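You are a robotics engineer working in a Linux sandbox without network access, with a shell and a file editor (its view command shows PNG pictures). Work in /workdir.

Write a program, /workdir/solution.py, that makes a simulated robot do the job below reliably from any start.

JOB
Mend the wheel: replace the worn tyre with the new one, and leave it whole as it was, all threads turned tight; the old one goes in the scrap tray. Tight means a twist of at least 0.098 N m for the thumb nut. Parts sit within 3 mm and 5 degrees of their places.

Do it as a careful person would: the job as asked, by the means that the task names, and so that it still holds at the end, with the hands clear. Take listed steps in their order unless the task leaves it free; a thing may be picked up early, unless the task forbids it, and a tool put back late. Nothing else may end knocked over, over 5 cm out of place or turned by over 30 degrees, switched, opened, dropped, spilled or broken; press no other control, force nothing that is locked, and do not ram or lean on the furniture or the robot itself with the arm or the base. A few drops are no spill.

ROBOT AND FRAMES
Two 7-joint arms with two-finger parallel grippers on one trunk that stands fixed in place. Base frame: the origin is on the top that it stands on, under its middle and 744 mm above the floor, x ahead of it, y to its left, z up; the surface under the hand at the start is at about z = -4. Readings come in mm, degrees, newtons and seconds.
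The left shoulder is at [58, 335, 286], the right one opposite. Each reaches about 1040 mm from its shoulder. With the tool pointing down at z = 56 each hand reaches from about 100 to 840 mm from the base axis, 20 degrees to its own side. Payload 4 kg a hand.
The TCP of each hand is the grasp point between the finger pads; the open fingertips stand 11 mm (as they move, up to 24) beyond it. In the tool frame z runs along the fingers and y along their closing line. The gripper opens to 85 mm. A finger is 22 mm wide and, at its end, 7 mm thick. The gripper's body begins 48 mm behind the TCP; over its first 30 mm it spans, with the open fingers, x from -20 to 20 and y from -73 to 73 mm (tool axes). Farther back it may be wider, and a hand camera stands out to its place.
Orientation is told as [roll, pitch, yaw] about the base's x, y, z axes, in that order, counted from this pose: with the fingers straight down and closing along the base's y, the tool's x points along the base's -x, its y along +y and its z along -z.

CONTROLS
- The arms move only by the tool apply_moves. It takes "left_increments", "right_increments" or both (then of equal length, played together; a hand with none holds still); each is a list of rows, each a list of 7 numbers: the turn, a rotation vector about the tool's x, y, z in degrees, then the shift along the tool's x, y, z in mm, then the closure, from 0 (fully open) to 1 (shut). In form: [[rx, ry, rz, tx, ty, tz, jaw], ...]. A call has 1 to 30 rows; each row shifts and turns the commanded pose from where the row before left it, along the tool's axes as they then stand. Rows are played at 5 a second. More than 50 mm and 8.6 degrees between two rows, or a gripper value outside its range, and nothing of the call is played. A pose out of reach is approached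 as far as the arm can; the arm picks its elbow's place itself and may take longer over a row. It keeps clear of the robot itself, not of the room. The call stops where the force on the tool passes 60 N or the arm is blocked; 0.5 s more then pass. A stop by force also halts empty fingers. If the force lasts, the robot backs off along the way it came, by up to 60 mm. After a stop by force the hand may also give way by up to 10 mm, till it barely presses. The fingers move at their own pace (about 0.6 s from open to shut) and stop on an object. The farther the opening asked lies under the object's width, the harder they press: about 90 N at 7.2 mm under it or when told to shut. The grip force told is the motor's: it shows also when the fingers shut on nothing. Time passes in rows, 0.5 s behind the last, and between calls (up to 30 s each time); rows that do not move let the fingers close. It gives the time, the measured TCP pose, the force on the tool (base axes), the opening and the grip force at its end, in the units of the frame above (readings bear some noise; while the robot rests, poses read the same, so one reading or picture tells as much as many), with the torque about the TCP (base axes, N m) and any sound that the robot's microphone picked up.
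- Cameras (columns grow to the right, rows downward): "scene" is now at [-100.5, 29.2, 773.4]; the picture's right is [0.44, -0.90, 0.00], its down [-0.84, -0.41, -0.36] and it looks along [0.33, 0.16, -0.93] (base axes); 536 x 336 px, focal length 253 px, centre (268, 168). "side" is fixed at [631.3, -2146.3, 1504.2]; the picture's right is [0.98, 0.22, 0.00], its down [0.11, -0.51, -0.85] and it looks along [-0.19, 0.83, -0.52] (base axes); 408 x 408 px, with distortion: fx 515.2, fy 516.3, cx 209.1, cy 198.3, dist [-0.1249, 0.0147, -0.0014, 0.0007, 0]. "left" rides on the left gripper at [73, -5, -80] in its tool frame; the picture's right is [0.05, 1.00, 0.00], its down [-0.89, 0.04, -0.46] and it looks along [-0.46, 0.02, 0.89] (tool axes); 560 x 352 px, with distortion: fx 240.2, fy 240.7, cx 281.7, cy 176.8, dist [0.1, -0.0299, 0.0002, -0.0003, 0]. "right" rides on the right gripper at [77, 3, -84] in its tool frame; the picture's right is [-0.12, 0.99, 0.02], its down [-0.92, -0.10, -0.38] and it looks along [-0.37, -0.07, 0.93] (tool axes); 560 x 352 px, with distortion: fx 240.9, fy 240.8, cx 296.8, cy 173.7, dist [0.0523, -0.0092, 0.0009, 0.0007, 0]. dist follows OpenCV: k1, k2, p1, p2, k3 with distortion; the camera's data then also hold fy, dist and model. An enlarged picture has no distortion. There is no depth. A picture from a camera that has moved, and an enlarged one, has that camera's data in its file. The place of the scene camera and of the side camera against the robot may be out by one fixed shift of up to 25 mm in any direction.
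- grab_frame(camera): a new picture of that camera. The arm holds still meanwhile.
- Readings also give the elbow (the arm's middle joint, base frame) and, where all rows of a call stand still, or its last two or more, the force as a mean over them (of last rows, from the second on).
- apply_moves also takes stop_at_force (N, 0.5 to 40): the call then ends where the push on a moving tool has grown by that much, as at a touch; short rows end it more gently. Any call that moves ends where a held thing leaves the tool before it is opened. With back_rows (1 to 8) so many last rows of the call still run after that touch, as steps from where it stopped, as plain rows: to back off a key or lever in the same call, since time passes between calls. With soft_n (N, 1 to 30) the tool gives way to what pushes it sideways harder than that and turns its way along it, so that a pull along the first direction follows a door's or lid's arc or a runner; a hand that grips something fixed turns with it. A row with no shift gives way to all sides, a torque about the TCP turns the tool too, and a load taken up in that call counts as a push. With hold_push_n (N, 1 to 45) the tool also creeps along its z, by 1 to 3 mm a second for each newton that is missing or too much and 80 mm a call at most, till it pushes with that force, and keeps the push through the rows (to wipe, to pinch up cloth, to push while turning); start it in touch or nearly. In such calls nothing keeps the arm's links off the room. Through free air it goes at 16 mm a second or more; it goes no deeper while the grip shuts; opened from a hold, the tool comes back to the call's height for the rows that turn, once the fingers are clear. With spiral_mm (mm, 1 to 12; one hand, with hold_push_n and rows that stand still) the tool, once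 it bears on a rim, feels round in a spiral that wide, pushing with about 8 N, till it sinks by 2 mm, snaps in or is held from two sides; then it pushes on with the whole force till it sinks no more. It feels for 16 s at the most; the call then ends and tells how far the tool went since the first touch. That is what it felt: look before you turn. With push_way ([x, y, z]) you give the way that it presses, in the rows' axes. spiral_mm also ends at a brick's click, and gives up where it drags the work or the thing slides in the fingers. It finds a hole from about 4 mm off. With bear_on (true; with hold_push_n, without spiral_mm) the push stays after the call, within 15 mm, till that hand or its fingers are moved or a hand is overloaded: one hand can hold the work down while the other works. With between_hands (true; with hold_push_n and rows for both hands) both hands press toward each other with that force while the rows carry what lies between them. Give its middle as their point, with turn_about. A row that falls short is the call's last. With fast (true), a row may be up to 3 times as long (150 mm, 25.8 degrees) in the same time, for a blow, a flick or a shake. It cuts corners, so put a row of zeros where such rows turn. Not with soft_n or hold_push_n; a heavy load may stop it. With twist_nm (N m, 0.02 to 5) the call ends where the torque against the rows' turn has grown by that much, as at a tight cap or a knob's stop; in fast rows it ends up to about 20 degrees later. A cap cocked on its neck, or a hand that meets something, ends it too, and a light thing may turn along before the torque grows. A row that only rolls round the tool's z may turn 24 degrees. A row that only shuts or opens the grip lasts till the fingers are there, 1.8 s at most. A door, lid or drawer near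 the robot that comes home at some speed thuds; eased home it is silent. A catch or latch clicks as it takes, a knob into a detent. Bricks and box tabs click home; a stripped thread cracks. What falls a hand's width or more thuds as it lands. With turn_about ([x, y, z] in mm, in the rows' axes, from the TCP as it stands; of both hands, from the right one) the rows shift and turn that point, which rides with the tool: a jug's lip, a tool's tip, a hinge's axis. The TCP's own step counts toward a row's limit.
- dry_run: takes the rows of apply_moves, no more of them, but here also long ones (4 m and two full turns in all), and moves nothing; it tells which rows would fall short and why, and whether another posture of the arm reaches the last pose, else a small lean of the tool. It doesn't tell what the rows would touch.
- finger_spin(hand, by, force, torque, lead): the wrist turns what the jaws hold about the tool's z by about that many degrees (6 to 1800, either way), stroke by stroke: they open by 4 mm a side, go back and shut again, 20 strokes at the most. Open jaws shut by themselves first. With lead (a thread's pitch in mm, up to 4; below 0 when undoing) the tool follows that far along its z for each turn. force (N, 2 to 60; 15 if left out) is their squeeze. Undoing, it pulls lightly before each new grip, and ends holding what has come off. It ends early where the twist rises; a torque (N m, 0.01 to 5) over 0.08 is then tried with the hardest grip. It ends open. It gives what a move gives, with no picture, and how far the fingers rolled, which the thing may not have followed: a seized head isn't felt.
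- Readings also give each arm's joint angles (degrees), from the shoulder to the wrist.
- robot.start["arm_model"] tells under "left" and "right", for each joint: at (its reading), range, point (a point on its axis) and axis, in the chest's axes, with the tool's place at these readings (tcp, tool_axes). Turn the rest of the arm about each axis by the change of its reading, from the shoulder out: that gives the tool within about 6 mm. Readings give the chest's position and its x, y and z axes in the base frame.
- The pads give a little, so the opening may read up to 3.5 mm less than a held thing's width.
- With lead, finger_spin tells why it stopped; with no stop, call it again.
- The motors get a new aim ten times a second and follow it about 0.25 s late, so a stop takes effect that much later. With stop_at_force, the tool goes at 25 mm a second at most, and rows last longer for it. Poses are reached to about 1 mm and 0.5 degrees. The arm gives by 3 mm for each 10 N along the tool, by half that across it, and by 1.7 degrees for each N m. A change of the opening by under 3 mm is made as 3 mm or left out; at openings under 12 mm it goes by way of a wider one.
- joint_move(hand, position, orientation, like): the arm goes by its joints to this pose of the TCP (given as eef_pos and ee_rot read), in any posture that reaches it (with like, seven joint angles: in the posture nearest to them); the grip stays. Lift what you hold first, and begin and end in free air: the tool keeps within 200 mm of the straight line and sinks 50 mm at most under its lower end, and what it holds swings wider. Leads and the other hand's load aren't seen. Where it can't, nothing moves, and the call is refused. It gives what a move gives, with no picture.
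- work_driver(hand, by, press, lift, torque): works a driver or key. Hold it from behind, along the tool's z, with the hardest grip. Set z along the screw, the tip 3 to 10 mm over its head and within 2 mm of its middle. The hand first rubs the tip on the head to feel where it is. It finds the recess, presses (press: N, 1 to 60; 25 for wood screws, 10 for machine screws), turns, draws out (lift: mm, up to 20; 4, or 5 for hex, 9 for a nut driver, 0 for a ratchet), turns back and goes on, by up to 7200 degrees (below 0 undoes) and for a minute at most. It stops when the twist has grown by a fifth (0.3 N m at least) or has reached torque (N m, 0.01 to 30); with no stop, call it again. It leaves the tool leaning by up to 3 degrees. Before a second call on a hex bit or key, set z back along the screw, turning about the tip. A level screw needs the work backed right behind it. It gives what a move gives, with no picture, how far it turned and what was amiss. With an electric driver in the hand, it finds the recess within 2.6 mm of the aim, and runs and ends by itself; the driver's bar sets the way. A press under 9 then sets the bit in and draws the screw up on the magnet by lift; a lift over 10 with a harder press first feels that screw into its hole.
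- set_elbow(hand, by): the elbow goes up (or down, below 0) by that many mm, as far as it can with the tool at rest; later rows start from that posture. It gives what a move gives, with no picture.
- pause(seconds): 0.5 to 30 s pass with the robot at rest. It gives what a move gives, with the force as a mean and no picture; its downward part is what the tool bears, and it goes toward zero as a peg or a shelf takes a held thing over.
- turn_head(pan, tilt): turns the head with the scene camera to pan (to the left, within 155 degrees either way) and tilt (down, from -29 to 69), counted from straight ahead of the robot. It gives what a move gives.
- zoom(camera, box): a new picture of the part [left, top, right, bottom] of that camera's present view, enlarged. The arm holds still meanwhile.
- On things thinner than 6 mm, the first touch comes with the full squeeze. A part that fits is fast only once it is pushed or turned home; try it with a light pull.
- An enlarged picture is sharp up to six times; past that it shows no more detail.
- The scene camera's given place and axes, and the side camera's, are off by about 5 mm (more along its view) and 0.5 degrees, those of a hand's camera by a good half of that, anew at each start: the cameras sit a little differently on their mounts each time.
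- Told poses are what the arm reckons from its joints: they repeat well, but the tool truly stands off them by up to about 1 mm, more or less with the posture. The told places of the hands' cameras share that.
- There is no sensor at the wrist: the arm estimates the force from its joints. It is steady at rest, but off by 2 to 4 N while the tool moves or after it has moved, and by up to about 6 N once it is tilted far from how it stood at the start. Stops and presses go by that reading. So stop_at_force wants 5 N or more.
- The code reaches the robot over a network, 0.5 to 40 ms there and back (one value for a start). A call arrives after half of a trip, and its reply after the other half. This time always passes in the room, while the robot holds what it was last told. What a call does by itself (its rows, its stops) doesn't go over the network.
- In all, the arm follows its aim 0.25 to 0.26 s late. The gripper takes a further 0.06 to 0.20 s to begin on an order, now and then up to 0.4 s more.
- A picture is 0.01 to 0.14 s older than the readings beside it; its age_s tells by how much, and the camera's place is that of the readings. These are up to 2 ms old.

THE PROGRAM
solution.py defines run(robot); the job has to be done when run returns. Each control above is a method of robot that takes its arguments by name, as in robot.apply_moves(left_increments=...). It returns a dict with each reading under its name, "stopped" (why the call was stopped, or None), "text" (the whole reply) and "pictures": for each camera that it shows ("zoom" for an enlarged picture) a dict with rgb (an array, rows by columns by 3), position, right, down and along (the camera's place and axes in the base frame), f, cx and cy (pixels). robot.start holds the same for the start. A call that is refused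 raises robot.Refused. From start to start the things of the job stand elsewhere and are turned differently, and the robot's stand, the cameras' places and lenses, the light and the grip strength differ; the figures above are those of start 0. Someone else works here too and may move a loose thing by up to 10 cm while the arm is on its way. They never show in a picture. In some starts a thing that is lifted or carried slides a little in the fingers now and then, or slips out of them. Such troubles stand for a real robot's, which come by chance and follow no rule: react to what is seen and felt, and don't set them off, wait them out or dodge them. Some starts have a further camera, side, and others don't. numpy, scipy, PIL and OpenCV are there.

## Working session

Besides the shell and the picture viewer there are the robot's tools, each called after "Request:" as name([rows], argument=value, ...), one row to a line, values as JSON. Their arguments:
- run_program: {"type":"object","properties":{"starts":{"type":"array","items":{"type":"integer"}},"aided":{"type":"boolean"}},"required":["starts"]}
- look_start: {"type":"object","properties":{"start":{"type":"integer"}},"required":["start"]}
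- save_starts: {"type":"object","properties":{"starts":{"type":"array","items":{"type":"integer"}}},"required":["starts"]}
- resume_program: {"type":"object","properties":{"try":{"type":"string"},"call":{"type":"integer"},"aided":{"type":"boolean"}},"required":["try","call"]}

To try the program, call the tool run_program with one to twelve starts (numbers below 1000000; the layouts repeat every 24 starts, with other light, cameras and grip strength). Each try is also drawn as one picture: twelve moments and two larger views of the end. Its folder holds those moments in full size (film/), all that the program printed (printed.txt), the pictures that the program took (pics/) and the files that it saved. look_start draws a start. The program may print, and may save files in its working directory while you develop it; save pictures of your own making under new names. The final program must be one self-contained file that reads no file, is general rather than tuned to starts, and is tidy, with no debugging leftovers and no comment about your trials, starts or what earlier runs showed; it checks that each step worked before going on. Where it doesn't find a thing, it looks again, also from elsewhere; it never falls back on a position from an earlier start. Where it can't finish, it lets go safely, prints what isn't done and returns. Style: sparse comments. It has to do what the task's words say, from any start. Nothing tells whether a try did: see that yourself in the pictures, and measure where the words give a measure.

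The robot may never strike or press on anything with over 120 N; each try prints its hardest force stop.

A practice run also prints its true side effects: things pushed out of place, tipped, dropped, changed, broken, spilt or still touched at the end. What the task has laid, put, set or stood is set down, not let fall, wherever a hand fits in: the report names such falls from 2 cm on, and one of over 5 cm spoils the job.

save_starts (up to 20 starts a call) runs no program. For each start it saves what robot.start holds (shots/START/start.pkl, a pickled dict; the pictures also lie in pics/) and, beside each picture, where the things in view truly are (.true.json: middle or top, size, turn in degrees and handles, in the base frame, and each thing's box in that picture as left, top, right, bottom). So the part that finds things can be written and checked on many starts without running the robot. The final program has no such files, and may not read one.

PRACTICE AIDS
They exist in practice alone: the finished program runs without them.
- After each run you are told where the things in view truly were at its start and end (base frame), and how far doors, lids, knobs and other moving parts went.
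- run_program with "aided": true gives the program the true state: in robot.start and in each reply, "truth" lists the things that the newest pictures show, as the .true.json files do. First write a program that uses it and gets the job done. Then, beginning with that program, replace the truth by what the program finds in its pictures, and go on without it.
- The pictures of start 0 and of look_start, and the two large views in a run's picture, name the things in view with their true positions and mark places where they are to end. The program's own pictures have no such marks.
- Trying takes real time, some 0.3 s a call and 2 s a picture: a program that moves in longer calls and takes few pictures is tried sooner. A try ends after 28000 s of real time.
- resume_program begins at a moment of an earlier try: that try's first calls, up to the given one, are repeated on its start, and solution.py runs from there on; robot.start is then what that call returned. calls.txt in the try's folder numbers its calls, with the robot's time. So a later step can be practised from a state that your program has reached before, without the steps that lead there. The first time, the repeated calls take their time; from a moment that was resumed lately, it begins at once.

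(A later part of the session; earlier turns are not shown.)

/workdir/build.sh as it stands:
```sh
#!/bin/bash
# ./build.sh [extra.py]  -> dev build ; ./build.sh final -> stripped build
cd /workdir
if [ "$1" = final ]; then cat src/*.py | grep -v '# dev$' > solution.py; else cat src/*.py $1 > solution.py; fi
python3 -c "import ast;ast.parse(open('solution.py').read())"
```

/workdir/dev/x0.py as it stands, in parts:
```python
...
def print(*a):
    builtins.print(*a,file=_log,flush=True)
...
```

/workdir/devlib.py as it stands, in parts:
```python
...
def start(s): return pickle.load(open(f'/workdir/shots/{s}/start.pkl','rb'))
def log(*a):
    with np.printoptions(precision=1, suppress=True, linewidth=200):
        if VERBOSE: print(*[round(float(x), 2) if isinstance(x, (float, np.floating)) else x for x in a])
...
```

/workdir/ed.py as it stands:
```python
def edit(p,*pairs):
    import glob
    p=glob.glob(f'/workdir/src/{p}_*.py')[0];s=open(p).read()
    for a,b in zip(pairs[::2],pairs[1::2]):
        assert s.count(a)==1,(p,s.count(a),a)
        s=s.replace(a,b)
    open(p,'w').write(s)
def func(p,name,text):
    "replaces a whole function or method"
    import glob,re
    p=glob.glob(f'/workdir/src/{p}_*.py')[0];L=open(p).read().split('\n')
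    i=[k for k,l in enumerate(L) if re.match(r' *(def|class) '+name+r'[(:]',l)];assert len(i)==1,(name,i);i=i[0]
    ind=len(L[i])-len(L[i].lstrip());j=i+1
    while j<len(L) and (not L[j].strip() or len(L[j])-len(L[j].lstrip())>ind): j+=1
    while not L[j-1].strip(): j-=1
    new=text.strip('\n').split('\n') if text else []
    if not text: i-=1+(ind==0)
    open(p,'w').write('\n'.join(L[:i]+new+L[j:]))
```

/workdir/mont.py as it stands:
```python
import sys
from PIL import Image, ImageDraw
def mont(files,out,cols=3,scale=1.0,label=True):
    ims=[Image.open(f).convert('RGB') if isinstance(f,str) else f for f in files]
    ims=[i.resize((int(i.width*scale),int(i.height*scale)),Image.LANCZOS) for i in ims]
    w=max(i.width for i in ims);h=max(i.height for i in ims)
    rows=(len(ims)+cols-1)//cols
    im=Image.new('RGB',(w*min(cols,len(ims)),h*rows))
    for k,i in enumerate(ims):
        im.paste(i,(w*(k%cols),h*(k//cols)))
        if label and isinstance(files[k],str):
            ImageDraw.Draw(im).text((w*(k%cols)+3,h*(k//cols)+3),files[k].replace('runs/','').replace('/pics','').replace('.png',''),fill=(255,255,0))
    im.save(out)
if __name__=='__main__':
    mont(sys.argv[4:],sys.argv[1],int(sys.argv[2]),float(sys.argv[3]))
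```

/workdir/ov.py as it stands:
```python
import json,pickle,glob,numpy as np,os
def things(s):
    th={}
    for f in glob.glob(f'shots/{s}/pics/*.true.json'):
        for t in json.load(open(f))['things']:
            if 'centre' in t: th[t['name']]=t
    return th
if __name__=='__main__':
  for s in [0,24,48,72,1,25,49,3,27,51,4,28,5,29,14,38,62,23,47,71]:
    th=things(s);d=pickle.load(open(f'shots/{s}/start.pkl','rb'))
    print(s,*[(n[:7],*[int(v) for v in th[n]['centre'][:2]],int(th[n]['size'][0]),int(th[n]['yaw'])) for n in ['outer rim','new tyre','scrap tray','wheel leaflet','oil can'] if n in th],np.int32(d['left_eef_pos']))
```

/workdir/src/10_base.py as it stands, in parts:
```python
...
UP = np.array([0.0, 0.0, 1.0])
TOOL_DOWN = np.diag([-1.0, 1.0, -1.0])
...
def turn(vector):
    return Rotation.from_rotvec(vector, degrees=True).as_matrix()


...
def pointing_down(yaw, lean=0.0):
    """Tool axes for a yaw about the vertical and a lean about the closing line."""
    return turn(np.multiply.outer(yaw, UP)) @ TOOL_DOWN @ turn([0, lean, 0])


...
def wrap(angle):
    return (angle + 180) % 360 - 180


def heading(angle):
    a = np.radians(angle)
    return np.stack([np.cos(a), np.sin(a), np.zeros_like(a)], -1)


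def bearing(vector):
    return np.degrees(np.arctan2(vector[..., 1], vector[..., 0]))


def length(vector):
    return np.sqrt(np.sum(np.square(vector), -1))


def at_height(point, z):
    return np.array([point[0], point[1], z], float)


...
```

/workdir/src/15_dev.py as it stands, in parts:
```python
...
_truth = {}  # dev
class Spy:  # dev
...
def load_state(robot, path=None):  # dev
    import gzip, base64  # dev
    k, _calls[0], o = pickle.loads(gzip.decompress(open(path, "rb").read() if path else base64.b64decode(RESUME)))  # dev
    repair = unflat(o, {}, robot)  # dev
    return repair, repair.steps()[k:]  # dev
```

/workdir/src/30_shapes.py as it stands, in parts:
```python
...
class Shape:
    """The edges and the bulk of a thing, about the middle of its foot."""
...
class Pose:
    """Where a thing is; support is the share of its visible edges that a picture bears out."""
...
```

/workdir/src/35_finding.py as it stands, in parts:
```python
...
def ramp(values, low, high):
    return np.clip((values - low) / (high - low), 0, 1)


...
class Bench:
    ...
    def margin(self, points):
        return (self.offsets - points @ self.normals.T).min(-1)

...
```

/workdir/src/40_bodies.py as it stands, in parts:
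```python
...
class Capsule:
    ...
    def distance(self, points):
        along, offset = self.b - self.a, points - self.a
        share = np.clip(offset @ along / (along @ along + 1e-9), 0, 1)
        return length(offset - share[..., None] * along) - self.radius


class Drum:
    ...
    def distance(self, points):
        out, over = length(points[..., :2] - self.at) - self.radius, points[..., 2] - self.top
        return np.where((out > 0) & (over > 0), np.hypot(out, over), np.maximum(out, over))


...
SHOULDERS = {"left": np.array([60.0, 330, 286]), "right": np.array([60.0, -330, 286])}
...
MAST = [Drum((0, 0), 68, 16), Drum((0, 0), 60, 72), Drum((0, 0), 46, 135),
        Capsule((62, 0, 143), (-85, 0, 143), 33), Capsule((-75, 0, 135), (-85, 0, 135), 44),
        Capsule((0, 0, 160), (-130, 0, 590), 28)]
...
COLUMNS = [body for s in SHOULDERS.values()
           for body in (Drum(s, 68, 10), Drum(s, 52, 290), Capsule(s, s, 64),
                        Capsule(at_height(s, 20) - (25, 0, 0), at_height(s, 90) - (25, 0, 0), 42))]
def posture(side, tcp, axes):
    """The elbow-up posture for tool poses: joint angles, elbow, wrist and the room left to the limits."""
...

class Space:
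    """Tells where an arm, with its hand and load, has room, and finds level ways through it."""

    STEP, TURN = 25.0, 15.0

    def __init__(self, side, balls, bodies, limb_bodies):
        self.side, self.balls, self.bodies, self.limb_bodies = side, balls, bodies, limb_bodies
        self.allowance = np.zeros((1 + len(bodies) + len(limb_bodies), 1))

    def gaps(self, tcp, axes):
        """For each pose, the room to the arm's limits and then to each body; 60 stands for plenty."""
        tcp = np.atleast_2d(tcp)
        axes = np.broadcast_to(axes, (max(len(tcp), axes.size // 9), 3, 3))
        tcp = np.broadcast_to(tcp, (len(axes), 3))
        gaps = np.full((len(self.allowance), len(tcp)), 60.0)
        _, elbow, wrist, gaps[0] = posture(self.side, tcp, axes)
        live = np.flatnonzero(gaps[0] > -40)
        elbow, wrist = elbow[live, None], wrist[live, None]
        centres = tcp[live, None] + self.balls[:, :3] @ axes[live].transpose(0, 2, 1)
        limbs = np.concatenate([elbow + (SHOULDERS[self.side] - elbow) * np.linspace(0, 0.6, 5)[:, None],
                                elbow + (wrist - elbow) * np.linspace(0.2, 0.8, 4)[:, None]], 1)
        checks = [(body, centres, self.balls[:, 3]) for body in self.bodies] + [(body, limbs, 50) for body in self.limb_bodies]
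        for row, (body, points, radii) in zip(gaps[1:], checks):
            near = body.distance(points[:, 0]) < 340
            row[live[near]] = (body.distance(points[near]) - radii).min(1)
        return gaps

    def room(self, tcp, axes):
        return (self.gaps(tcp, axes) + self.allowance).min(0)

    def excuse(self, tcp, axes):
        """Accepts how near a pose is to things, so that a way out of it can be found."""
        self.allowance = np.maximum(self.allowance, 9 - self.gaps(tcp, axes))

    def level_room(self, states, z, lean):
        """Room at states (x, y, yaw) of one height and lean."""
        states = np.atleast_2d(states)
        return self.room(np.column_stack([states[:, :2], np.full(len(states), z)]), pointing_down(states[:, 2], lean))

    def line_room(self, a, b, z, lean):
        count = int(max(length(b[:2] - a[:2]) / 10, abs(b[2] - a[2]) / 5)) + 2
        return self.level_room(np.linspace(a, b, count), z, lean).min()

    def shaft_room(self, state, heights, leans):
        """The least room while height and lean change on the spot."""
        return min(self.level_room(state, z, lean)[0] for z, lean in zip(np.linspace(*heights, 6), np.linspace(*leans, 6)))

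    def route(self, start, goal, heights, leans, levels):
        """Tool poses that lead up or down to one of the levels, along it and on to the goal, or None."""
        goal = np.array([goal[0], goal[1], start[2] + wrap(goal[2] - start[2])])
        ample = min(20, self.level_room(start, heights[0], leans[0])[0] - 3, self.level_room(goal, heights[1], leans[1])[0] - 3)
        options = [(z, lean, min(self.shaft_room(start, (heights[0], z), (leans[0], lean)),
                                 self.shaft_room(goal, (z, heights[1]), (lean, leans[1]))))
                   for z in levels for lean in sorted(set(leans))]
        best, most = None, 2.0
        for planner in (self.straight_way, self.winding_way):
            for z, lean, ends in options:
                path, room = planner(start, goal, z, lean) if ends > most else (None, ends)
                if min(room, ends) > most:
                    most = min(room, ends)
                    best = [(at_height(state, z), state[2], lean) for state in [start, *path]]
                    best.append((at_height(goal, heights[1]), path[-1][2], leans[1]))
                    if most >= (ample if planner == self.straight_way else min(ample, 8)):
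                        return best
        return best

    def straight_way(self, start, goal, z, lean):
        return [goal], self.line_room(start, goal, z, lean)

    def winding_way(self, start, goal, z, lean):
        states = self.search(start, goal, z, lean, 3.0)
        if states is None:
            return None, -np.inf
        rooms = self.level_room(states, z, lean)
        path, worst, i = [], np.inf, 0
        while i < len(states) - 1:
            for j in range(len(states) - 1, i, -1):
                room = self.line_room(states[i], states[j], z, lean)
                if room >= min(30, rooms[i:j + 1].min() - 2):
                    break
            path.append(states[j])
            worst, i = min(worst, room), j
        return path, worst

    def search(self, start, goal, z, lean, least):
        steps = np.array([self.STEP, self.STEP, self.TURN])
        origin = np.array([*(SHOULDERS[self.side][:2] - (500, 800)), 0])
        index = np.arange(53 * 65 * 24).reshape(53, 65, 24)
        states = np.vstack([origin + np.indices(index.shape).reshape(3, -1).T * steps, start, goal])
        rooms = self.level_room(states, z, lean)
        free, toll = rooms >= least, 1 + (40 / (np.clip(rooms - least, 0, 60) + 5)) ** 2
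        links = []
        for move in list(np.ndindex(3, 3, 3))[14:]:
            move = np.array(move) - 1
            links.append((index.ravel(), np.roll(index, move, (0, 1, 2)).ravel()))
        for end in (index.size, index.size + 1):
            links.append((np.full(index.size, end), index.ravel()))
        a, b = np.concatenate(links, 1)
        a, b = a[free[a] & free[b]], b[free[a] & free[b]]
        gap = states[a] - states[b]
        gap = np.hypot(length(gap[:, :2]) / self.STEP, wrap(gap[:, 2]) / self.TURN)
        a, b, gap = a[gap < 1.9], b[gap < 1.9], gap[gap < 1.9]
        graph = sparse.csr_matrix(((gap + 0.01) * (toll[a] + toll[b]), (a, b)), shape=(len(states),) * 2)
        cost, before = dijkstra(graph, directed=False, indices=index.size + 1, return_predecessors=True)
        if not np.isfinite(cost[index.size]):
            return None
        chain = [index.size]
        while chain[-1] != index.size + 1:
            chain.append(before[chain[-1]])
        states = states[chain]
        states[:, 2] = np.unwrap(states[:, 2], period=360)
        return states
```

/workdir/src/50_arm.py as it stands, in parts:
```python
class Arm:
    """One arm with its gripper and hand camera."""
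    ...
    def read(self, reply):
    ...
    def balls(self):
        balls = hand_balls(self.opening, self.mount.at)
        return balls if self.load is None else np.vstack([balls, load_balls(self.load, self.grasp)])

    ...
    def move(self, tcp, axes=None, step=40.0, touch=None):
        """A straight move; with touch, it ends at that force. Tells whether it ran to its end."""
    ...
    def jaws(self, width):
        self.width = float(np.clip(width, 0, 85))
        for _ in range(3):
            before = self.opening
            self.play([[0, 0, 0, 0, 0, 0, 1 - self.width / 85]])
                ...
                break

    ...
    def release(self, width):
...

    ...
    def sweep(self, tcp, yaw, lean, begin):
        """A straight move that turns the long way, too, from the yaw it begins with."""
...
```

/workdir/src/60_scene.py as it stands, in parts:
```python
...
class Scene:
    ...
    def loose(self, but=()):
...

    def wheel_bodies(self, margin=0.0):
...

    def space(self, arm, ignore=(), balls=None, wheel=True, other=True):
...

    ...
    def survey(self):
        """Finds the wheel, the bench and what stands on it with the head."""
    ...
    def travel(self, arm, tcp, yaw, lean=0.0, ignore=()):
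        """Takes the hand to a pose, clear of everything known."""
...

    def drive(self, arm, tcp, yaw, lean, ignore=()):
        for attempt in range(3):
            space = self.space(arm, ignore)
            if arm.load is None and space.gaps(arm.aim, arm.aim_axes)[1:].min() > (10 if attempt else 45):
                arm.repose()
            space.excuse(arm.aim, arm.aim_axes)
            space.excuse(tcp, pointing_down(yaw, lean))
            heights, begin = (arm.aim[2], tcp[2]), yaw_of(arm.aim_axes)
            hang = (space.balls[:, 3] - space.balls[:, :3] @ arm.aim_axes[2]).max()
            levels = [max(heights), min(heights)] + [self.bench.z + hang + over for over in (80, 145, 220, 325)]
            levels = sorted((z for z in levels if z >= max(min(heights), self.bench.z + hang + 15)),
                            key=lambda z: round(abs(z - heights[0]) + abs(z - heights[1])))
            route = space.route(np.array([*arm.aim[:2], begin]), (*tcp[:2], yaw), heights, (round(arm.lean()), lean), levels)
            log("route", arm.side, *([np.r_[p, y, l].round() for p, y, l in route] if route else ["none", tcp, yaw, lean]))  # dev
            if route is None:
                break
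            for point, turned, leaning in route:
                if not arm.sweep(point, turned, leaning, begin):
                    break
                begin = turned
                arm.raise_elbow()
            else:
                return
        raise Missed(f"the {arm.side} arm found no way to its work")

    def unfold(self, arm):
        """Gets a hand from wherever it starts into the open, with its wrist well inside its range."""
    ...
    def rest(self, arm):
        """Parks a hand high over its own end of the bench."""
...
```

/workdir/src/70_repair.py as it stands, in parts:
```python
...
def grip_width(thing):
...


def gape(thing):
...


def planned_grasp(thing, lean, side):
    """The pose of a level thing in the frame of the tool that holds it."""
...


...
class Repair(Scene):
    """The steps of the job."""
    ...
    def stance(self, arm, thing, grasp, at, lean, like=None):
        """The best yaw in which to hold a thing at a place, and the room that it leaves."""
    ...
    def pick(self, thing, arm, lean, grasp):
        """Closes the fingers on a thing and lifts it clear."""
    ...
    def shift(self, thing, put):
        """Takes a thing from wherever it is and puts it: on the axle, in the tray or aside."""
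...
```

View /workdir/m.png

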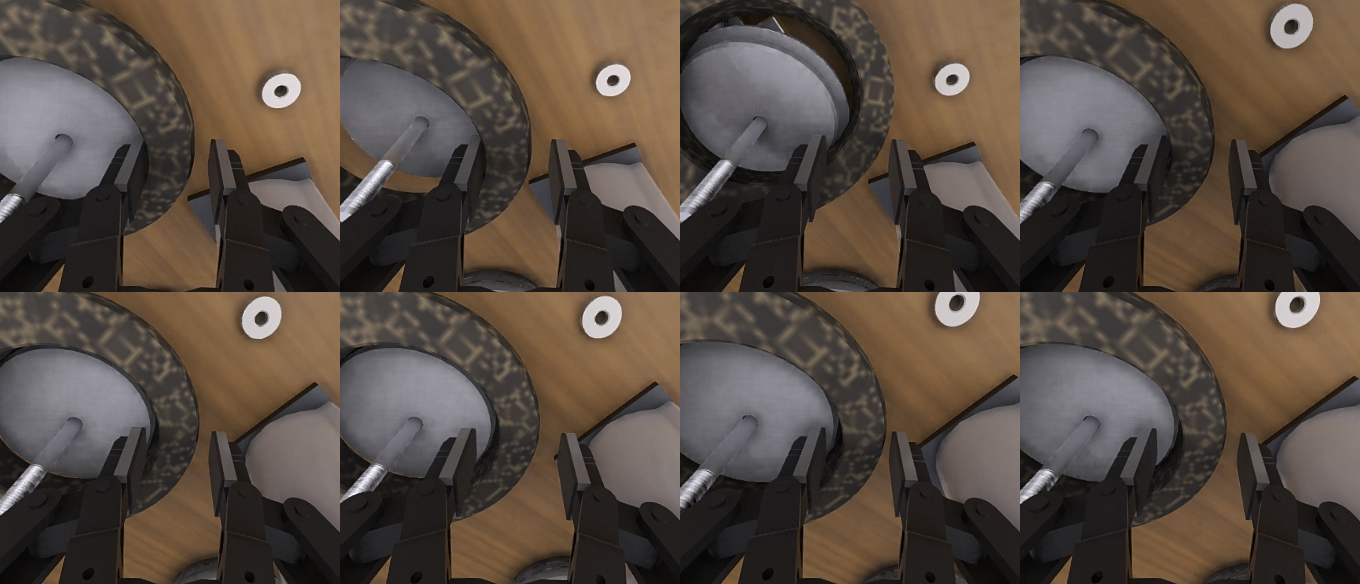

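```bash
cd /workdir && cat > /tmp/exp.py <<'E'
def run(robot):
    robot = Spy(robot)
    r = Repair(robot); r.survey()
    r.helper, r.fitter = r.arms
    for a in r.arms: r.unfold(a)
    arm = r.fitter
    def tyre():
        robot.grab_frame(camera="right"); t = _truth["new tyre"]; return np.array(t["centre"]), t.get("yaw")
    c = np.array(_truth["new tyre"]["centre"]); sc = _truth["new tyre"]["size"][0] / 151.6
    r.new.shape = Shape("tyre", sc); g = planned_grasp(r.new, 0, 1); w = grip_width(r.new)
    foot = c - 12.9 * sc * UP
    yaw0, _ = r.stance(arm, r.new, g, foot, 0)
    r.travel(arm, foot + 40 * UP - pointing_down(yaw0) @ g.at, yaw0)
    rng = np.random.default_rng(0); n = {}; out = []
    for k in range(72):
        pinch = (4, 13)[k % 2]
        c, ty = tyre(); ax = pointing_down(yaw0 + rng.uniform(-10, 10)); tcp = at_height(c, foot[2]) - ax @ g.at
        arm.jaws(w + 13); arm.move(tcp + 8 * UP, ax); arm.move(tcp)
        arm.jaws(w - pinch); sq = arm.squeeze; op = arm.opening
        arm.move(tcp + 8 * UP); arm.move(tcp)
        arm.jaws(w + 10); arm.move(tcp + 8 * UP, step=12); c2, ty = tyre()
        n.setdefault(pinch, []).append(sq)
        if c2[2] - c[2] > 1.5 or length(c2 - c) > 4:
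            e = [pinch, op, round((bearing(tcp - c) - ty) % 360), (ax.T @ (c2 - c)).round().tolist()]
            for name in ("down", "roll", "reclose", "down", "roll"):
                if c2[2] - c[2] < 1.5: break
                arm.move(tcp)
                if name == "down": arm.move(tcp - 6 * UP, step=3); e.append(arm.force[2])
                if name == "roll": arm.move(tcp, turn(8 * UP) @ ax); arm.move(tcp, turn(-8 * UP) @ ax); arm.move(tcp, ax)
                if name == "reclose": arm.jaws(w - 3); arm.jaws(w + 10)
                arm.move(tcp + 8 * UP, step=12); c2, ty = tyre(); e.append(name)
            out.append(e)
    print({p: round(np.mean(v)) for p, v in n.items()}, out)
E
./build.sh /tmp/exp.py
```

```text
(no output)
```

Request:
run_program(starts=[8,32,56], aided=true)

```text
start 8: the program crashed; ended at 28 s after 19 calls; force stops 0; side effects: none; picture: runs/021_start8/film.png
truly, at the start (base frame, mm): new tyre middle [249.0, 449.0, 7.0], turned -63.0 degrees; outer rim middle [135.0, 173.0, 55.0], turned -89.0 degrees; reflector ring middle [135.0, 173.0, 60.0], turned -89.0 degrees; thumb nut middle [135.0, 173.0, 90.0], turned -89.0 degrees; axle cap middle [135.0, 173.0, 103.0], turned -89.0 degrees; worn tyre middle [135.0, 173.0, 38.0], turned -89.0 degrees; scrap tray top [276.0, -172.0, -2.0], turned -88.0 degrees; wheel leaflet middle [494.0, 75.0, 123.0], turned -93.0 degrees; scrap tray middle [276.0, -172.0, 6.0], turned -88.0 degrees
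truly, at the end (base frame, mm): new tyre middle [249.0, 449.0, 7.0], turned -63.0 degrees; outer rim middle [135.0, 173.0, 55.0], turned -89.0 degrees; reflector ring middle [135.0, 173.0, 60.0], turned -89.0 degrees; flanged bush middle [135.0, 173.0, 69.0], turned -89.0 degrees; thumb nut middle [135.0, 173.0, 90.0], turned -89.0 degrees; axle cap middle [135.0, 173.0, 103.0], turned -89.0 degrees; worn tyre middle [135.0, 173.0, 38.0], turned -89.0 degrees; scrap tray top [276.0, -172.0, -2.0], turned -88.0 degrees; wheel leaflet middle [494.0, 75.0, 123.0], turned -93.0 degrees
Traceback (most recent call last):
  File "solution.py", line 1786, in run
    r.travel(arm, foot + 40 * UP - pointing_down(yaw0) @ g.at, yaw0)
    ~~~~~~~~^^^^^^^^^^^^^^^^^^^^^^^^^^^^^^^^^^^^^^^^^^^^^^^^^^^^^^^^
  File "solution.py", line 1087, in travel
    self.drive(arm, tcp, yaw, lean, ignore)
    ~~~~~~~~~~^^^^^^^^^^^^^^^^^^^^^^^^^^^^^
  File "solution.py", line 1112, in drive
    raise Missed(f"the {arm.side} arm found no way to its work")
<run_path>.Missed: the right arm found no way to its work

start 32: the program crashed; ended at 36 s after 22 calls; force stops 0; side effects: none; picture: runs/021_start32/film.png
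truly, at the start (base frame, mm): new tyre middle [249.0, 449.0, 7.0], turned -63.0 degrees; outer rim middle [135.0, 173.0, 55.0], turned -89.0 degrees; reflector ring middle [135.0, 173.0, 60.0], turned -89.0 degrees; thumb nut middle [135.0, 173.0, 90.0], turned -89.0 degrees; axle cap middle [135.0, 173.0, 103.0], turned -89.0 degrees; worn tyre middle [135.0, 173.0, 38.0], turned -89.0 degrees; scrap tray top [276.0, -172.0, -2.0], turned -88.0 degrees; wheel leaflet middle [494.0, 75.0, 123.0], turned -93.0 degrees; scrap tray middle [276.0, -172.0, 6.0], turned -88.0 degrees
truly, at the end (base frame, mm): new tyre middle [249.0, 449.0, 7.0], turned -63.0 degrees; outer rim middle [135.0, 173.0, 55.0], turned -89.0 degrees; reflector ring middle [135.0, 173.0, 60.0], turned -89.0 degrees; flanged bush middle [135.0, 173.0, 69.0], turned -89.0 degrees; thumb nut middle [135.0, 173.0, 90.0], turned -89.0 degrees; axle cap middle [135.0, 173.0, 103.0], turned -89.0 degrees; worn tyre middle [135.0, 173.0, 38.0], turned -89.0 degrees; scrap tray top [276.0, -172.0, -2.0], turned -88.0 degrees; wheel leaflet middle [494.0, 75.0, 123.0], turned -93.0 degrees
Traceback (most recent call last):
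  File "solution.py", line 1786, in run
    r.travel(arm, foot + 40 * UP - pointing_down(yaw0) @ g.at, yaw0)
    ~~~~~~~~^^^^^^^^^^^^^^^^^^^^^^^^^^^^^^^^^^^^^^^^^^^^^^^^^^^^^^^^
  File "solution.py", line 1087, in travel
    self.drive(arm, tcp, yaw, lean, ignore)
    ~~~~~~~~~~^^^^^^^^^^^^^^^^^^^^^^^^^^^^^
  File "solution.py", line 1112, in drive
    raise Missed(f"the {arm.side} arm found no way to its work")
<run_path>.Missed: the right arm found no way to its work

start 56: the program crashed; ended at 26 s after 17 calls; force stops 0; side effects: none; picture: runs/021_start56/film.png
truly, at the start (base frame, mm): new tyre middle [249.0, 449.0, 7.0], turned -63.0 degrees; outer rim middle [135.0, 173.0, 55.0], turned -89.0 degrees; reflector ring middle [135.0, 173.0, 60.0], turned -89.0 degrees; thumb nut middle [135.0, 173.0, 90.0], turned -89.0 degrees; axle cap middle [135.0, 173.0, 103.0], turned -89.0 degrees; worn tyre middle [135.0, 173.0, 38.0], turned -89.0 degrees; scrap tray top [276.0, -172.0, -2.0], turned -88.0 degrees; wheel leaflet middle [494.0, 75.0, 123.0], turned -93.0 degrees; scrap tray middle [276.0, -172.0, 6.0], turned -88.0 degrees
truly, at the end (base frame, mm): new tyre middle [249.0, 449.0, 7.0], turned -63.0 degrees; outer rim middle [135.0, 173.0, 55.0], turned -89.0 degrees; reflector ring middle [135.0, 173.0, 60.0], turned -89.0 degrees; flanged bush middle [135.0, 173.0, 69.0], turned -89.0 degrees; thumb nut middle [135.0, 173.0, 90.0], turned -89.0 degrees; axle cap middle [135.0, 173.0, 103.0], turned -89.0 degrees; worn tyre middle [135.0, 173.0, 38.0], turned -89.0 degrees; scrap tray top [276.0, -172.0, -2.0], turned -88.0 degrees; wheel leaflet middle [494.0, 75.0, 123.0], turned -93.0 degrees
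Traceback (most recent call last):
  File "solution.py", line 1786, in run
    r.travel(arm, foot + 40 * UP - pointing_down(yaw0) @ g.at, yaw0)
    ~~~~~~~~^^^^^^^^^^^^^^^^^^^^^^^^^^^^^^^^^^^^^^^^^^^^^^^^^^^^^^^^
  File "solution.py", line 1087, in travel
    self.drive(arm, tcp, yaw, lean, ignore)
    ~~~~~~~~~~^^^^^^^^^^^^^^^^^^^^^^^^^^^^^
  File "solution.py", line 1112, in drive
    raise Missed(f"the {arm.side} arm found no way to its work")
<run_path>.Missed: the right arm found no way to its work
```

```bash
cd /workdir && python3 - <<'E'
from ed import *
edit(10,"@ turn([0, lean, 0])","@ turn(np.multiply.outer(lean, [0, 1, 0]))")
s=open('src/40_bodies.py').read()
s=s[:s.index('class Space:')]+'''class Space:
    """Tells where an arm, with its hand and load, has room, and finds ways through it.

    A state is (x, y, z, yaw, lean) of the tool.
    """

    STEP, TURN = 28.0, 18.0

    def __init__(self, side, balls, bodies, limb_bodies):
        self.side, self.balls, self.bodies, self.limb_bodies = side, balls, bodies, limb_bodies
        self.excuses = []

    def gaps(self, tcp, axes):
        """For each pose, the room to the arm's limits and then to each body; 60 stands for plenty."""
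        tcp = np.atleast_2d(tcp)
        axes = np.broadcast_to(axes, (max(len(tcp), axes.size // 9), 3, 3))
        tcp = np.broadcast_to(tcp, (len(axes), 3))
        gaps = np.full((1 + len(self.bodies) + len(self.limb_bodies), len(tcp)), 60.0, np.float32)
        _, elbow, wrist, gaps[0] = posture(self.side, tcp, axes)
        live = np.flatnonzero(gaps[0] > -40)
        elbow, wrist = elbow[live, None], wrist[live, None]
        centres = tcp[live, None] + self.balls[:, :3] @ axes[live].transpose(0, 2, 1)
        limbs = np.concatenate([elbow + (SHOULDERS[self.side] - elbow) * np.linspace(0, 0.6, 5)[:, None],
                                elbow + (wrist - elbow) * np.linspace(0.2, 0.8, 4)[:, None]], 1)
        rows = iter(gaps[1:])
        for bodies, points, radii in ((self.bodies, centres, self.balls[:, 3]), (self.limb_bodies, limbs, 50)):
            middle = (points.min(1) + points.max(1)) / 2
            extent = (length(points - middle[:, None]) + radii).max(1) + 45
            for body, row in zip(bodies, rows):
                near = body.distance(middle) < extent
                row[live[near]] = (body.distance(points[near]) - radii).min(1)
        for place, allowance in self.excuses:
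            gaps += allowance * ramp(length(tcp - place), 260, 60)
        return gaps

    def room(self, tcp, axes):
        return self.gaps(tcp, axes).min(0)

    def excuse(self, tcp, axes):
        """Accepts how near a pose is to things, so that a way out of it can be found."""
        self.excuses.append((tcp, np.maximum(9 - self.gaps(tcp, axes), 0)))

    def state_room(self, states):
        return self.room(states[:, :3], pointing_down(states[:, 3], states[:, 4]))

    def path_room(self, path):
        lines = [np.linspace(a, b, int(abs((b - a) / [8, 8, 12, 5, 4]).max()) + 2) for a, b in zip(path, path[1:])]
        return self.state_room(np.vstack(lines)).min()

    def route(self, start, goal, levels):
        """States that lead to the goal by way of one or more of the levels, or None."""
        ends = np.array([start, goal], float)
        ends[:, 3] = np.unwrap(ends[:, 3], period=360)
        ample, leans = min(20, self.state_room(ends).min() - 3), np.unique(ends[:, 4])
        paths = []
        for z in levels:
            for lean in leans:
                paths.append(ends[[0, 0, 1, 1]])
                paths[-1][1:3, 2::2] = z, lean
                if self.path_room(paths[-1]) >= ample:
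                    return paths[-1]
        for heights, leans in ((levels[:3], leans), (levels, np.union1d(leans, [0]))):
            states = self.search(ends, np.unique(heights), leans)
            paths += [] if states is None else [self.straighten(states)]
            best = max(paths, key=self.path_room)
            if self.path_room(best) >= min(ample, 8):
                return best
        return best if self.path_room(best) > 1 else None

    def straighten(self, states):
        rooms, kept = self.state_room(states), [0]
        while kept[-1] < len(states) - 1:
            i = kept[-1]
            kept.append(next((j for j in range(len(states) - 1, i, -1)
                              if self.path_room(states[[i, j]]) >= min(30, rooms[i:j + 1].min() - 1)), i + 1))
        return states[kept]

    def search(self, ends, heights, leans, least=3.0):
        """The cheapest chain of grid states between two states; the less room, the dearer."""
        x, y, _ = SHOULDERS[self.side]
        states = np.stack(np.meshgrid(np.arange(x - 500, x + 830, self.STEP), np.arange(y - 830, y + 830, self.STEP),
                                      heights, np.arange(0, 360, self.TURN), leans, indexing="ij"), -1)
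        index = np.arange(states.size // 5, dtype=np.int32).reshape(states.shape[:-1])
        states = np.vstack([states.reshape(-1, 5), ends])
        rooms = np.full(len(states), -np.inf)
        places = states[index[..., 0, 0], :3]
        open_air = np.min([body.distance(places + 90 * UP) for body in self.bodies], 0) > 0
        wanted = np.append(index[open_air & (abs(length(places[..., :2] - (x, y)) - 460) < 390)], [-2, -1])
        for part in np.array_split(wanted, len(wanted) // 5000 + 1):
            rooms[part] = self.state_room(states[part])
        free, toll = rooms >= least, 1 + (40 / (np.clip(rooms - least, 0, 60) + 5)) ** 2
        moves = [(i - 1, j - 1, 0, k - 1, 0) for i, j, k in np.ndindex(3, 3, 3)][14:] + [(0, 0, 1, 0, 0), (0, 0, 0, 0, 1)]
        here = np.flatnonzero(free[:-2])
        links = []
        for there in [np.roll(index, move, range(5)).ravel()[here] for move in moves] + [0 * here + index.size + k for k in (0, 1)]:
            gap = states[here] - states[there]
            level = np.hypot(length(gap[:, :2]) / self.STEP, wrap(gap[:, 3]) / self.TURN)
            tiers = np.searchsorted(heights, states[here, 2]) - np.searchsorted(heights, states[there, 2])
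            keep = free[there] & (level < 1.9) & (abs(tiers) <= (there < index.size))
            cost = (level + abs(gap[:, 2]) / self.STEP + abs(gap[:, 4]) / 6 + 0.01) * (toll[here] + toll[there])
            links.append((cost[keep], here[keep], there[keep]))
        cost, here, there = map(np.concatenate, zip(*links))
        graph = sparse.csr_matrix((cost, (here, there)), shape=(len(states),) * 2)
        cost, before = dijkstra(graph, directed=False, indices=index.size + 1, return_predecessors=True)
        if not np.isfinite(cost[index.size]):
            return None
        chain = [index.size]
        while chain[-1] != index.size + 1:
            chain.append(before[chain[-1]])
        states = states[chain]
        states[:, 3] = np.unwrap(states[:, 3], period=360)
        return states
'''
open('src/40_bodies.py','w').write(s)
edit(60,'''route = space.route(np.array([*arm.aim[:2], begin]), (*tcp[:2], yaw), heights, (round(arm.lean()), lean), levels)
            log("route", arm.side, *([np.r_[p, y, l].round() for p, y, l in route] if route else ["none", tcp, yaw, lean]))  # dev
            if route is None:
                break
            for point, turned, leaning in route:
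                if not arm.sweep(point, turned, leaning, begin):
                    break
                begin = turned
''','''route = space.route((*arm.aim, begin, round(arm.lean())), (*tcp, yaw, lean), levels)
            log("route", arm.side, *(route[1:].round() if route is not None else ["none", tcp, yaw, lean]))  # dev
            if route is None:
                break
            for before, state in zip(route, route[1:]):
                if not arm.sweep(state[:3], *state[3:], before[3]):
                    break
''')
E
cat > t10.py <<'E'
"planning only: a kinematic robot and true vision, on the layouts of the saved shots"
from devlib import *
import time,traceback
class Kin:
    class Refused(Exception): pass
    def __init__(s,st): s.start=st;s.r=dict(st,stopped=None,text='');s.held={}
    def apply_moves(s,**k):
        side='left' if 'left_increments' in k else 'right';r=s.r=dict(s.r)
        p=np.array(r[side+'_eef_pos']);A=Rotation.from_euler('xyz',r[side+'_ee_rot'],degrees=True).as_matrix()@TOOL_DOWN
        for row in k[side+'_increments']: p,A=p+A@row[3:6],A@turn(row[:3])
        r[side+'_eef_pos']=p;r[side+'_ee_rot']=Rotation.from_matrix(A@TOOL_DOWN).as_euler('xyz',degrees=True)
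        r[side+'_opening']=85*(1-row[6]);r[side+'_gripper_force']=50;r[side+'_joint angles']=posture(side,p,A)[0];r['t']+=.2*len(k[side+'_increments'])+.5
        return r
    def __getattr__(s,n): return lambda **k:s.r
Arm.holds=lambda s,w:True
class Plan(Repair):
    def face(s,p): return s.overviews[3]
    def hand_view(s,*a): return None
    def spot(s,t,*a): return True
    def examine(s,arm,t,pose,*a): return Pose(pose.at,pose.axes,1)
    def check_grasp(s,*a): return True
    def on_wheel(s,t): return False
    def let_go(s,arm,t,z): arm.release(gape(t));arm.move(at_height(arm.aim,z))
    def probe(s,arm,z,force=9,step=3): arm.move(at_height(arm.aim,z+5*(force==7)))
slow=[];_route=Space.route
def route(*a):
    t=time.time();r=_route(*a);slow.append((round(time.time()-t,1),round(float(a[0].path_room(r))) if r is not None else -99));return r
Space.route=route
def trial(path,seed):
    s=int(path.split('start')[1].split('/')[0]);slow.clear()
    rb=Kin(start(s%24));r,_=load_state(rb,path);r.__class__=Plan
    for a in r.arms: rb.r.update({a.side+'_eef_pos':a.tcp,a.side+'_ee_rot':Rotation.from_matrix(a.axes@TOOL_DOWN).as_euler('xyz',degrees=True)});a.reply=rb.r
    fresh=Repair(rb)
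    for o,n in [(r,fresh)]+list(zip(r.arms+r.things,fresh.arms+fresh.things)):
        for k,v in n.__dict__.items(): o.__dict__.setdefault(k,v)
    rng=np.random.default_rng(seed);moved=''
    if seed:
        t=(r.new,r.tray)[seed%3==0]
        for _ in range(200):
            at=t.pose.at+heading(rng.uniform(0,360))*rng.uniform(50,100);rad=min(t.shape.radius,100)
            if r.bench.margin(at)>rad and all(b.distance(at+UP)>rad+5 for b in MAST[:1]+COLUMNS+r.fixtures+r.wheel_bodies()+[o.body() for o in r.loose([t])]): t.pose.at=at;moved=f'{t.name}{at[:2].round()}';break
    notes=[];t0=time.time()
    def lg(*a):
        if a[0]=='TROUBLE': notes.append(str(a[1]))
        if a[0]=='hold' and 'tyre' in a[1]: notes.append(f'{a[1][0]}:{a[2][0]}{a[3]:.0f}')
        if VERBOSE: print(*a)
    globals()['log']=lg;import devlib;devlib.log=lg
    try:
        for t in (r.cap,r.nut,r.spacer,r.rim): r.shift(t,r.lay_aside)
        r.shift(r.worn,r.scrap)
        for t in (r.new,r.rim,r.spacer,r.nut,r.cap): r.shift(t,r.mount)
        r.rest(r.fitter);res='ok'
    except Stuck as e: res='FAIL '+str(e)
    print(s,seed,moved,res,round(time.time()-t0),'s; slowest',max(slow)[0],'tight',sorted(x[1] for x in slow)[:2],*notes[:7],flush=True)
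Plan.unscrew=lambda s:s.pick(s.nut,s.fitter,0.0,planned_grasp(s.nut,0,1))
if __name__=='__main__':
    VERBOSE=os.environ.get('V')
    for s in sys.argv[2:]:
        f=sorted(glob.glob(f'runs/*_start{s}/state01.pkl.gz'))
        for seed in sys.argv[1].split(','):
            if f: trial(f[-1],int(seed))
E
export OMP_NUM_THREADS=1; (python3 t10.py 0 0 1 2 3 4 6 7 > /tmp/a.txt 2>&1 & python3 t10.py 0 8 9 10 11 12 13 17 > /tmp/b.txt 2>&1; wait); tail -n 12 /tmp/a.txt /tmp/b.txt
```

```text
==> /tmp/a.txt <==
    self.pick(thing, *hold)
    ~~~~~~~~~^^^^^^^^^^^^^^
  File "/workdir/src/70_repair.py", line 163, in pick
    self.travel(arm, thing.pose.at + clear * UP - axes @ grasp.at, yaw, lean)
    ~~~~~~~~~~~^^^^^^^^^^^^^^^^^^^^^^^^^^^^^^^^^^^^^^^^^^^^^^^^^^^^^^^^^^^^^^
  File "/workdir/src/60_scene.py", line 125, in travel
    self.rest(other)
    ~~~~~~~~~^^^^^^^
  File "/workdir/src/60_scene.py", line 171, in rest
    merit = (3 * np.minimum(self.space(arm).level_room(states, z, 0), 28)
                            ^^^^^^^^^^^^^^^^^^^^^^^^^^
AttributeError: 'Space' object has no attribute 'level_room'

==> /tmp/b.txt <==
Traceback (most recent call last):
  File "/workdir/t10.py", line 61, in <module>
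    if f: trial(f[-1],int(seed))
          ~~~~~^^^^^^^^^^^^^^^^^
  File "/workdir/t10.py", line 52, in trial
    r.rest(r.fitter);res='ok'
    ~~~~~~^^^^^^^^^^
  File "/workdir/src/60_scene.py", line 171, in rest
    merit = (3 * np.minimum(self.space(arm).level_room(states, z, 0), 28)
                            ^^^^^^^^^^^^^^^^^^^^^^^^^^
AttributeError: 'Space' object has no attribute 'level_room'
```

```bash
cd /workdir && python3 - <<'E'
from ed import *
edit(60,"self.space(arm).level_room(states, z, 0)","self.space(arm).room(places, pointing_down(states[:, 2]))")
E
export OMP_NUM_THREADS=1; (python3 t10.py 0 0 1 2 3 4 6 7 > /tmp/a.txt 2>&1 & python3 t10.py 0 8 9 10 11 12 13 17 > /tmp/b.txt 2>&1; wait); tail -qn 8 /tmp/a.txt /tmp/b.txt | cut -c1-250; ./build.sh /tmp/exp.py
```

```text
0 0  ok 11 s; slowest 1.5 tight [8, 9] w:r0 n:l-12
1 0  ok 9 s; slowest 1.6 tight [9, 9] w:r0 n:l-22
2 0  ok 5 s; slowest 0.9 tight [9, 9] w:r0 n:r0
3 0  ok 11 s; slowest 1.5 tight [9, 9] w:l-22 n:r0
4 0  ok 6 s; slowest 0.9 tight [9, 9] w:l0 n:l0
6 0  ok 11 s; slowest 1.4 tight [9, 9] w:l0 n:l-22
7 0  ok 2 s; slowest 0.6 tight [8, 9] w:l0 n:l0
8 0  ok 2 s; slowest 0.9 tight [9, 9] w:r0 n:r-22
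9 0  ok 11 s; slowest 1.5 tight [9, 9] w:r-22 n:l0
10 0  ok 11 s; slowest 1.2 tight [9, 9] w:r-22 n:l-12
11 0  ok 4 s; slowest 0.8 tight [8, 9] w:l0 n:l0
12 0  ok 7 s; slowest 1.5 tight [9, 9] w:r-12 n:l0
13 0  ok 4 s; slowest 0.9 tight [9, 9] w:l0 n:l-12
17 0  ok 12 s; slowest 1.4 tight [8, 9] w:r-22 n:l0
```

Request:
run_program(starts=[8,32,56], aided=true)

```text
start 8: the program crashed; ended at 27 s after 19 calls; force stops 0; side effects: none; picture: runs/022_start8/film.png
truly, at the start (base frame, mm): new tyre middle [249.0, 449.0, 7.0], turned -63.0 degrees; outer rim middle [135.0, 173.0, 55.0], turned -89.0 degrees; reflector ring middle [135.0, 173.0, 60.0], turned -89.0 degrees; thumb nut middle [135.0, 173.0, 90.0], turned -89.0 degrees; axle cap middle [135.0, 173.0, 103.0], turned -89.0 degrees; worn tyre middle [135.0, 173.0, 38.0], turned -89.0 degrees; scrap tray top [276.0, -172.0, -2.0], turned -88.0 degrees; wheel leaflet middle [494.0, 75.0, 123.0], turned -93.0 degrees; scrap tray middle [276.0, -172.0, 6.0], turned -88.0 degrees
truly, at the end (base frame, mm): new tyre middle [249.0, 449.0, 7.0], turned -63.0 degrees; outer rim middle [135.0, 173.0, 55.0], turned -89.0 degrees; reflector ring middle [135.0, 173.0, 60.0], turned -89.0 degrees; flanged bush middle [135.0, 173.0, 69.0], turned -89.0 degrees; thumb nut middle [135.0, 173.0, 90.0], turned -89.0 degrees; axle cap middle [135.0, 173.0, 103.0], turned -89.0 degrees; worn tyre middle [135.0, 173.0, 38.0], turned -89.0 degrees; scrap tray top [276.0, -172.0, -2.0], turned -88.0 degrees; wheel leaflet middle [494.0, 75.0, 123.0], turned -93.0 degrees
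Traceback (most recent call last):
  File "solution.py", line 1785, in run
    r.travel(arm, foot + 40 * UP - pointing_down(yaw0) @ g.at, yaw0)
    ~~~~~~~~^^^^^^^^^^^^^^^^^^^^^^^^^^^^^^^^^^^^^^^^^^^^^^^^^^^^^^^^
  File "solution.py", line 1087, in travel
    self.drive(arm, tcp, yaw, lean, ignore)
    ~~~~~~~~~~^^^^^^^^^^^^^^^^^^^^^^^^^^^^^
  File "solution.py", line 1111, in drive
    raise Missed(f"the {arm.side} arm found no way to its work")
<run_path>.Missed: the right arm found no way to its work

start 32: the program crashed; ended at 35 s after 22 calls; force stops 0; side effects: none; picture: runs/022_start32/film.png
truly, at the start (base frame, mm): new tyre middle [249.0, 449.0, 7.0], turned -63.0 degrees; outer rim middle [135.0, 173.0, 55.0], turned -89.0 degrees; reflector ring middle [135.0, 173.0, 60.0], turned -89.0 degrees; thumb nut middle [135.0, 173.0, 90.0], turned -89.0 degrees; axle cap middle [135.0, 173.0, 103.0], turned -89.0 degrees; worn tyre middle [135.0, 173.0, 38.0], turned -89.0 degrees; scrap tray top [276.0, -172.0, -2.0], turned -88.0 degrees; wheel leaflet middle [494.0, 75.0, 123.0], turned -93.0 degrees; scrap tray middle [276.0, -172.0, 6.0], turned -88.0 degrees
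truly, at the end (base frame, mm): new tyre middle [249.0, 449.0, 7.0], turned -63.0 degrees; outer rim middle [135.0, 173.0, 55.0], turned -89.0 degrees; reflector ring middle [135.0, 173.0, 60.0], turned -89.0 degrees; flanged bush middle [135.0, 173.0, 69.0], turned -89.0 degrees; thumb nut middle [135.0, 173.0, 90.0], turned -89.0 degrees; axle cap middle [135.0, 173.0, 103.0], turned -89.0 degrees; worn tyre middle [135.0, 173.0, 38.0], turned -89.0 degrees; scrap tray top [276.0, -172.0, -2.0], turned -88.0 degrees; wheel leaflet middle [494.0, 75.0, 123.0], turned -93.0 degrees
Traceback (most recent call last):
  File "solution.py", line 1785, in run
    r.travel(arm, foot + 40 * UP - pointing_down(yaw0) @ g.at, yaw0)
    ~~~~~~~~^^^^^^^^^^^^^^^^^^^^^^^^^^^^^^^^^^^^^^^^^^^^^^^^^^^^^^^^
  File "solution.py", line 1087, in travel
    self.drive(arm, tcp, yaw, lean, ignore)
    ~~~~~~~~~~^^^^^^^^^^^^^^^^^^^^^^^^^^^^^
  File "solution.py", line 1111, in drive
    raise Missed(f"the {arm.side} arm found no way to its work")
<run_path>.Missed: the right arm found no way to its work

start 56: the program crashed; ended at 25 s after 17 calls; force stops 0; side effects: none; picture: runs/022_start56/film.png
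truly, at the start (base frame, mm): new tyre middle [249.0, 449.0, 7.0], turned -63.0 degrees; outer rim middle [135.0, 173.0, 55.0], turned -89.0 degrees; reflector ring middle [135.0, 173.0, 60.0], turned -89.0 degrees; thumb nut middle [135.0, 173.0, 90.0], turned -89.0 degrees; axle cap middle [135.0, 173.0, 103.0], turned -89.0 degrees; worn tyre middle [135.0, 173.0, 38.0], turned -89.0 degrees; scrap tray top [276.0, -172.0, -2.0], turned -88.0 degrees; wheel leaflet middle [494.0, 75.0, 123.0], turned -93.0 degrees; scrap tray middle [276.0, -172.0, 6.0], turned -88.0 degrees
truly, at the end (base frame, mm): new tyre middle [249.0, 449.0, 7.0], turned -63.0 degrees; outer rim middle [135.0, 173.0, 55.0], turned -89.0 degrees; reflector ring middle [135.0, 173.0, 60.0], turned -89.0 degrees; flanged bush middle [135.0, 173.0, 69.0], turned -89.0 degrees; thumb nut middle [135.0, 173.0, 90.0], turned -89.0 degrees; axle cap middle [135.0, 173.0, 103.0], turned -89.0 degrees; worn tyre middle [135.0, 173.0, 38.0], turned -89.0 degrees; scrap tray top [276.0, -172.0, -2.0], turned -88.0 degrees; wheel leaflet middle [494.0, 75.0, 123.0], turned -93.0 degrees
Traceback (most recent call last):
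  File "solution.py", line 1785, in run
    r.travel(arm, foot + 40 * UP - pointing_down(yaw0) @ g.at, yaw0)
    ~~~~~~~~^^^^^^^^^^^^^^^^^^^^^^^^^^^^^^^^^^^^^^^^^^^^^^^^^^^^^^^^
  File "solution.py", line 1087, in travel
    self.drive(arm, tcp, yaw, lean, ignore)
    ~~~~~~~~~~^^^^^^^^^^^^^^^^^^^^^^^^^^^^^
  File "solution.py", line 1111, in drive
    raise Missed(f"the {arm.side} arm found no way to its work")
<run_path>.Missed: the right arm found no way to its work
```

```bash
cd /workdir && sed -i 's/r.helper, r.fitter = r.arms/r.fitter, r.helper = r.arms/; s/camera="right"/camera="left"/' /tmp/exp.py && ./build.sh /tmp/exp.py
```

```text
(no output)
```

Request:
run_program(starts=[7,12], aided=true)

```text
start 7: the program ran to its end; ended at 549 s after 740 calls; force stops 0; side effects: the hand isn't clear of wheel tyre; picture: runs/023_start7/film.png
truly, at the start (base frame, mm): new tyre middle [269.0, -249.0, 7.0], turned -59.0 degrees; outer rim middle [172.0, -2.0, 55.0], turned 84.0 degrees; reflector ring middle [172.0, -2.0, 60.0], turned 84.0 degrees; thumb nut middle [172.0, -2.0, 91.0], turned 84.0 degrees; axle cap middle [172.0, -2.0, 104.0], turned 84.0 degrees; worn tyre middle [172.0, -2.0, 39.0], turned 84.0 degrees; scrap tray top [227.0, 187.0, -2.0], turned 61.0 degrees; scrap tray middle [227.0, 187.0, 6.0], turned 61.0 degrees
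truly, at the end (base frame, mm): new tyre middle [263.0, -248.0, 7.0], turned -60.0 degrees; outer rim middle [172.0, -2.0, 55.0], turned 84.0 degrees; reflector ring middle [172.0, -2.0, 60.0], turned 84.0 degrees; flanged bush middle [172.0, -2.0, 70.0], turned 84.0 degrees; thumb nut middle [172.0, -2.0, 91.0], turned 84.0 degrees; axle cap middle [172.0, -2.0, 104.0], turned 84.0 degrees; worn tyre middle [172.0, -2.0, 39.0], turned 84.0 degrees; scrap tray top [227.0, 187.0, -2.0], turned 61.0 degrees
{4: 45, 13: 94} []

start 12: the program ran to its end; ended at 537 s after 736 calls; force stops 0; side effects: the hand isn't clear of wheel tyre; picture: runs/023_start12/film.png
truly, at the start (base frame, mm): new tyre middle [160.0, 81.0, 9.0], turned 68.0 degrees; outer rim middle [161.0, -167.0, 60.0], turned -93.0 degrees; reflector ring middle [161.0, -167.0, 65.0], turned -93.0 degrees; flanged bush middle [161.0, -167.0, 75.0], turned -93.0 degrees; thumb nut middle [161.0, -167.0, 98.0], turned -93.0 degrees; axle cap middle [161.0, -167.0, 111.0], turned -93.0 degrees; worn tyre middle [161.0, -167.0, 43.0], turned -93.0 degrees; scrap tray top [179.0, -516.0, 0.0], turned -95.0 degrees; wheel leaflet middle [455.0, -118.0, 129.0], turned -94.0 degrees; oil can middle [538.0, -646.0, 87.0], turned -128.0 degrees; scrap tray middle [179.0, -516.0, 9.0], turned -95.0 degrees
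truly, at the end (base frame, mm): new tyre middle [189.0, 60.0, 9.0], turned 71.0 degrees; outer rim middle [161.0, -167.0, 60.0], turned -93.0 degrees; reflector ring middle [161.0, -167.0, 65.0], turned -93.0 degrees; flanged bush middle [161.0, -167.0, 75.0], turned -93.0 degrees; axle spacer middle [161.0, -167.0, 87.0], turned -93.0 degrees; thumb nut middle [161.0, -167.0, 98.0], turned -93.0 degrees; axle cap middle [161.0, -167.0, 111.0], turned -93.0 degrees; worn tyre middle [161.0, -167.0, 43.0], turned -93.0 degrees; scrap tray top [179.0, -516.0, 0.0], turned -95.0 degrees; wheel leaflet middle [455.0, -118.0, 129.0], turned -94.0 degrees; oil can middle [538.0, -646.0, 87.0], turned -128.0 degrees; scrap tray middle [179.0, -516.0, 9.0], turned -95.0 degrees
{4: 21, 13: 45} []
```

```bash
cd /workdir && grep -n -B1 "spot scrap tray none" runs/018_start3/log.txt | grep '\. ' | cut -c1-40; ls runs/018_start3/pics | grep png | sed -n '25,48p' | tr '\n' ' '; ls runs/018_start10/pics | grep png | tail -42 | head -12 | tr '\n' ' '
```

```text
225-   . 205 l 449.4 play<move<<genexpr>
229-   . 209 l 451.8 play<move<<genexpr>
233-   . 213 l 453.8 play<move<<genexpr>
237-   . 217 l 456.0 play<move<<genexpr>
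181_scene.png 187_zoom.png 201_zoom.png 208_scene.png 212_zoom.png 228_zoom.png 241_left.png 243_scene.png 245_left.png 247_scene.png 249_left.png 251_scene.png 253_left.png 255_scene.png 257_scene.png 262_zoom.png 272_left.png 279_zoom.png 294_left.png 298_left.png 307_zoom.png 313_left.png 322_zoom.png 331_scene.png 262_zoom.png 278_zoom.png 293_right.png 296_right.png 305_zoom.png 313_right.png 324_zoom.png 337_left.png 339_scene.png 341_scene.png 343_scene.png 345_left.png 
```

```bash
cd /workdir && python3 -c "
from devlib import *
mont([Image.open('runs/'+f).convert('RGB') for f in ('018_start3/pics/241_left.png','018_start3/pics/243_scene.png','018_start10/pics/337_left.png')],'m.png',3,0.8)"
```

```text
(no output)
```

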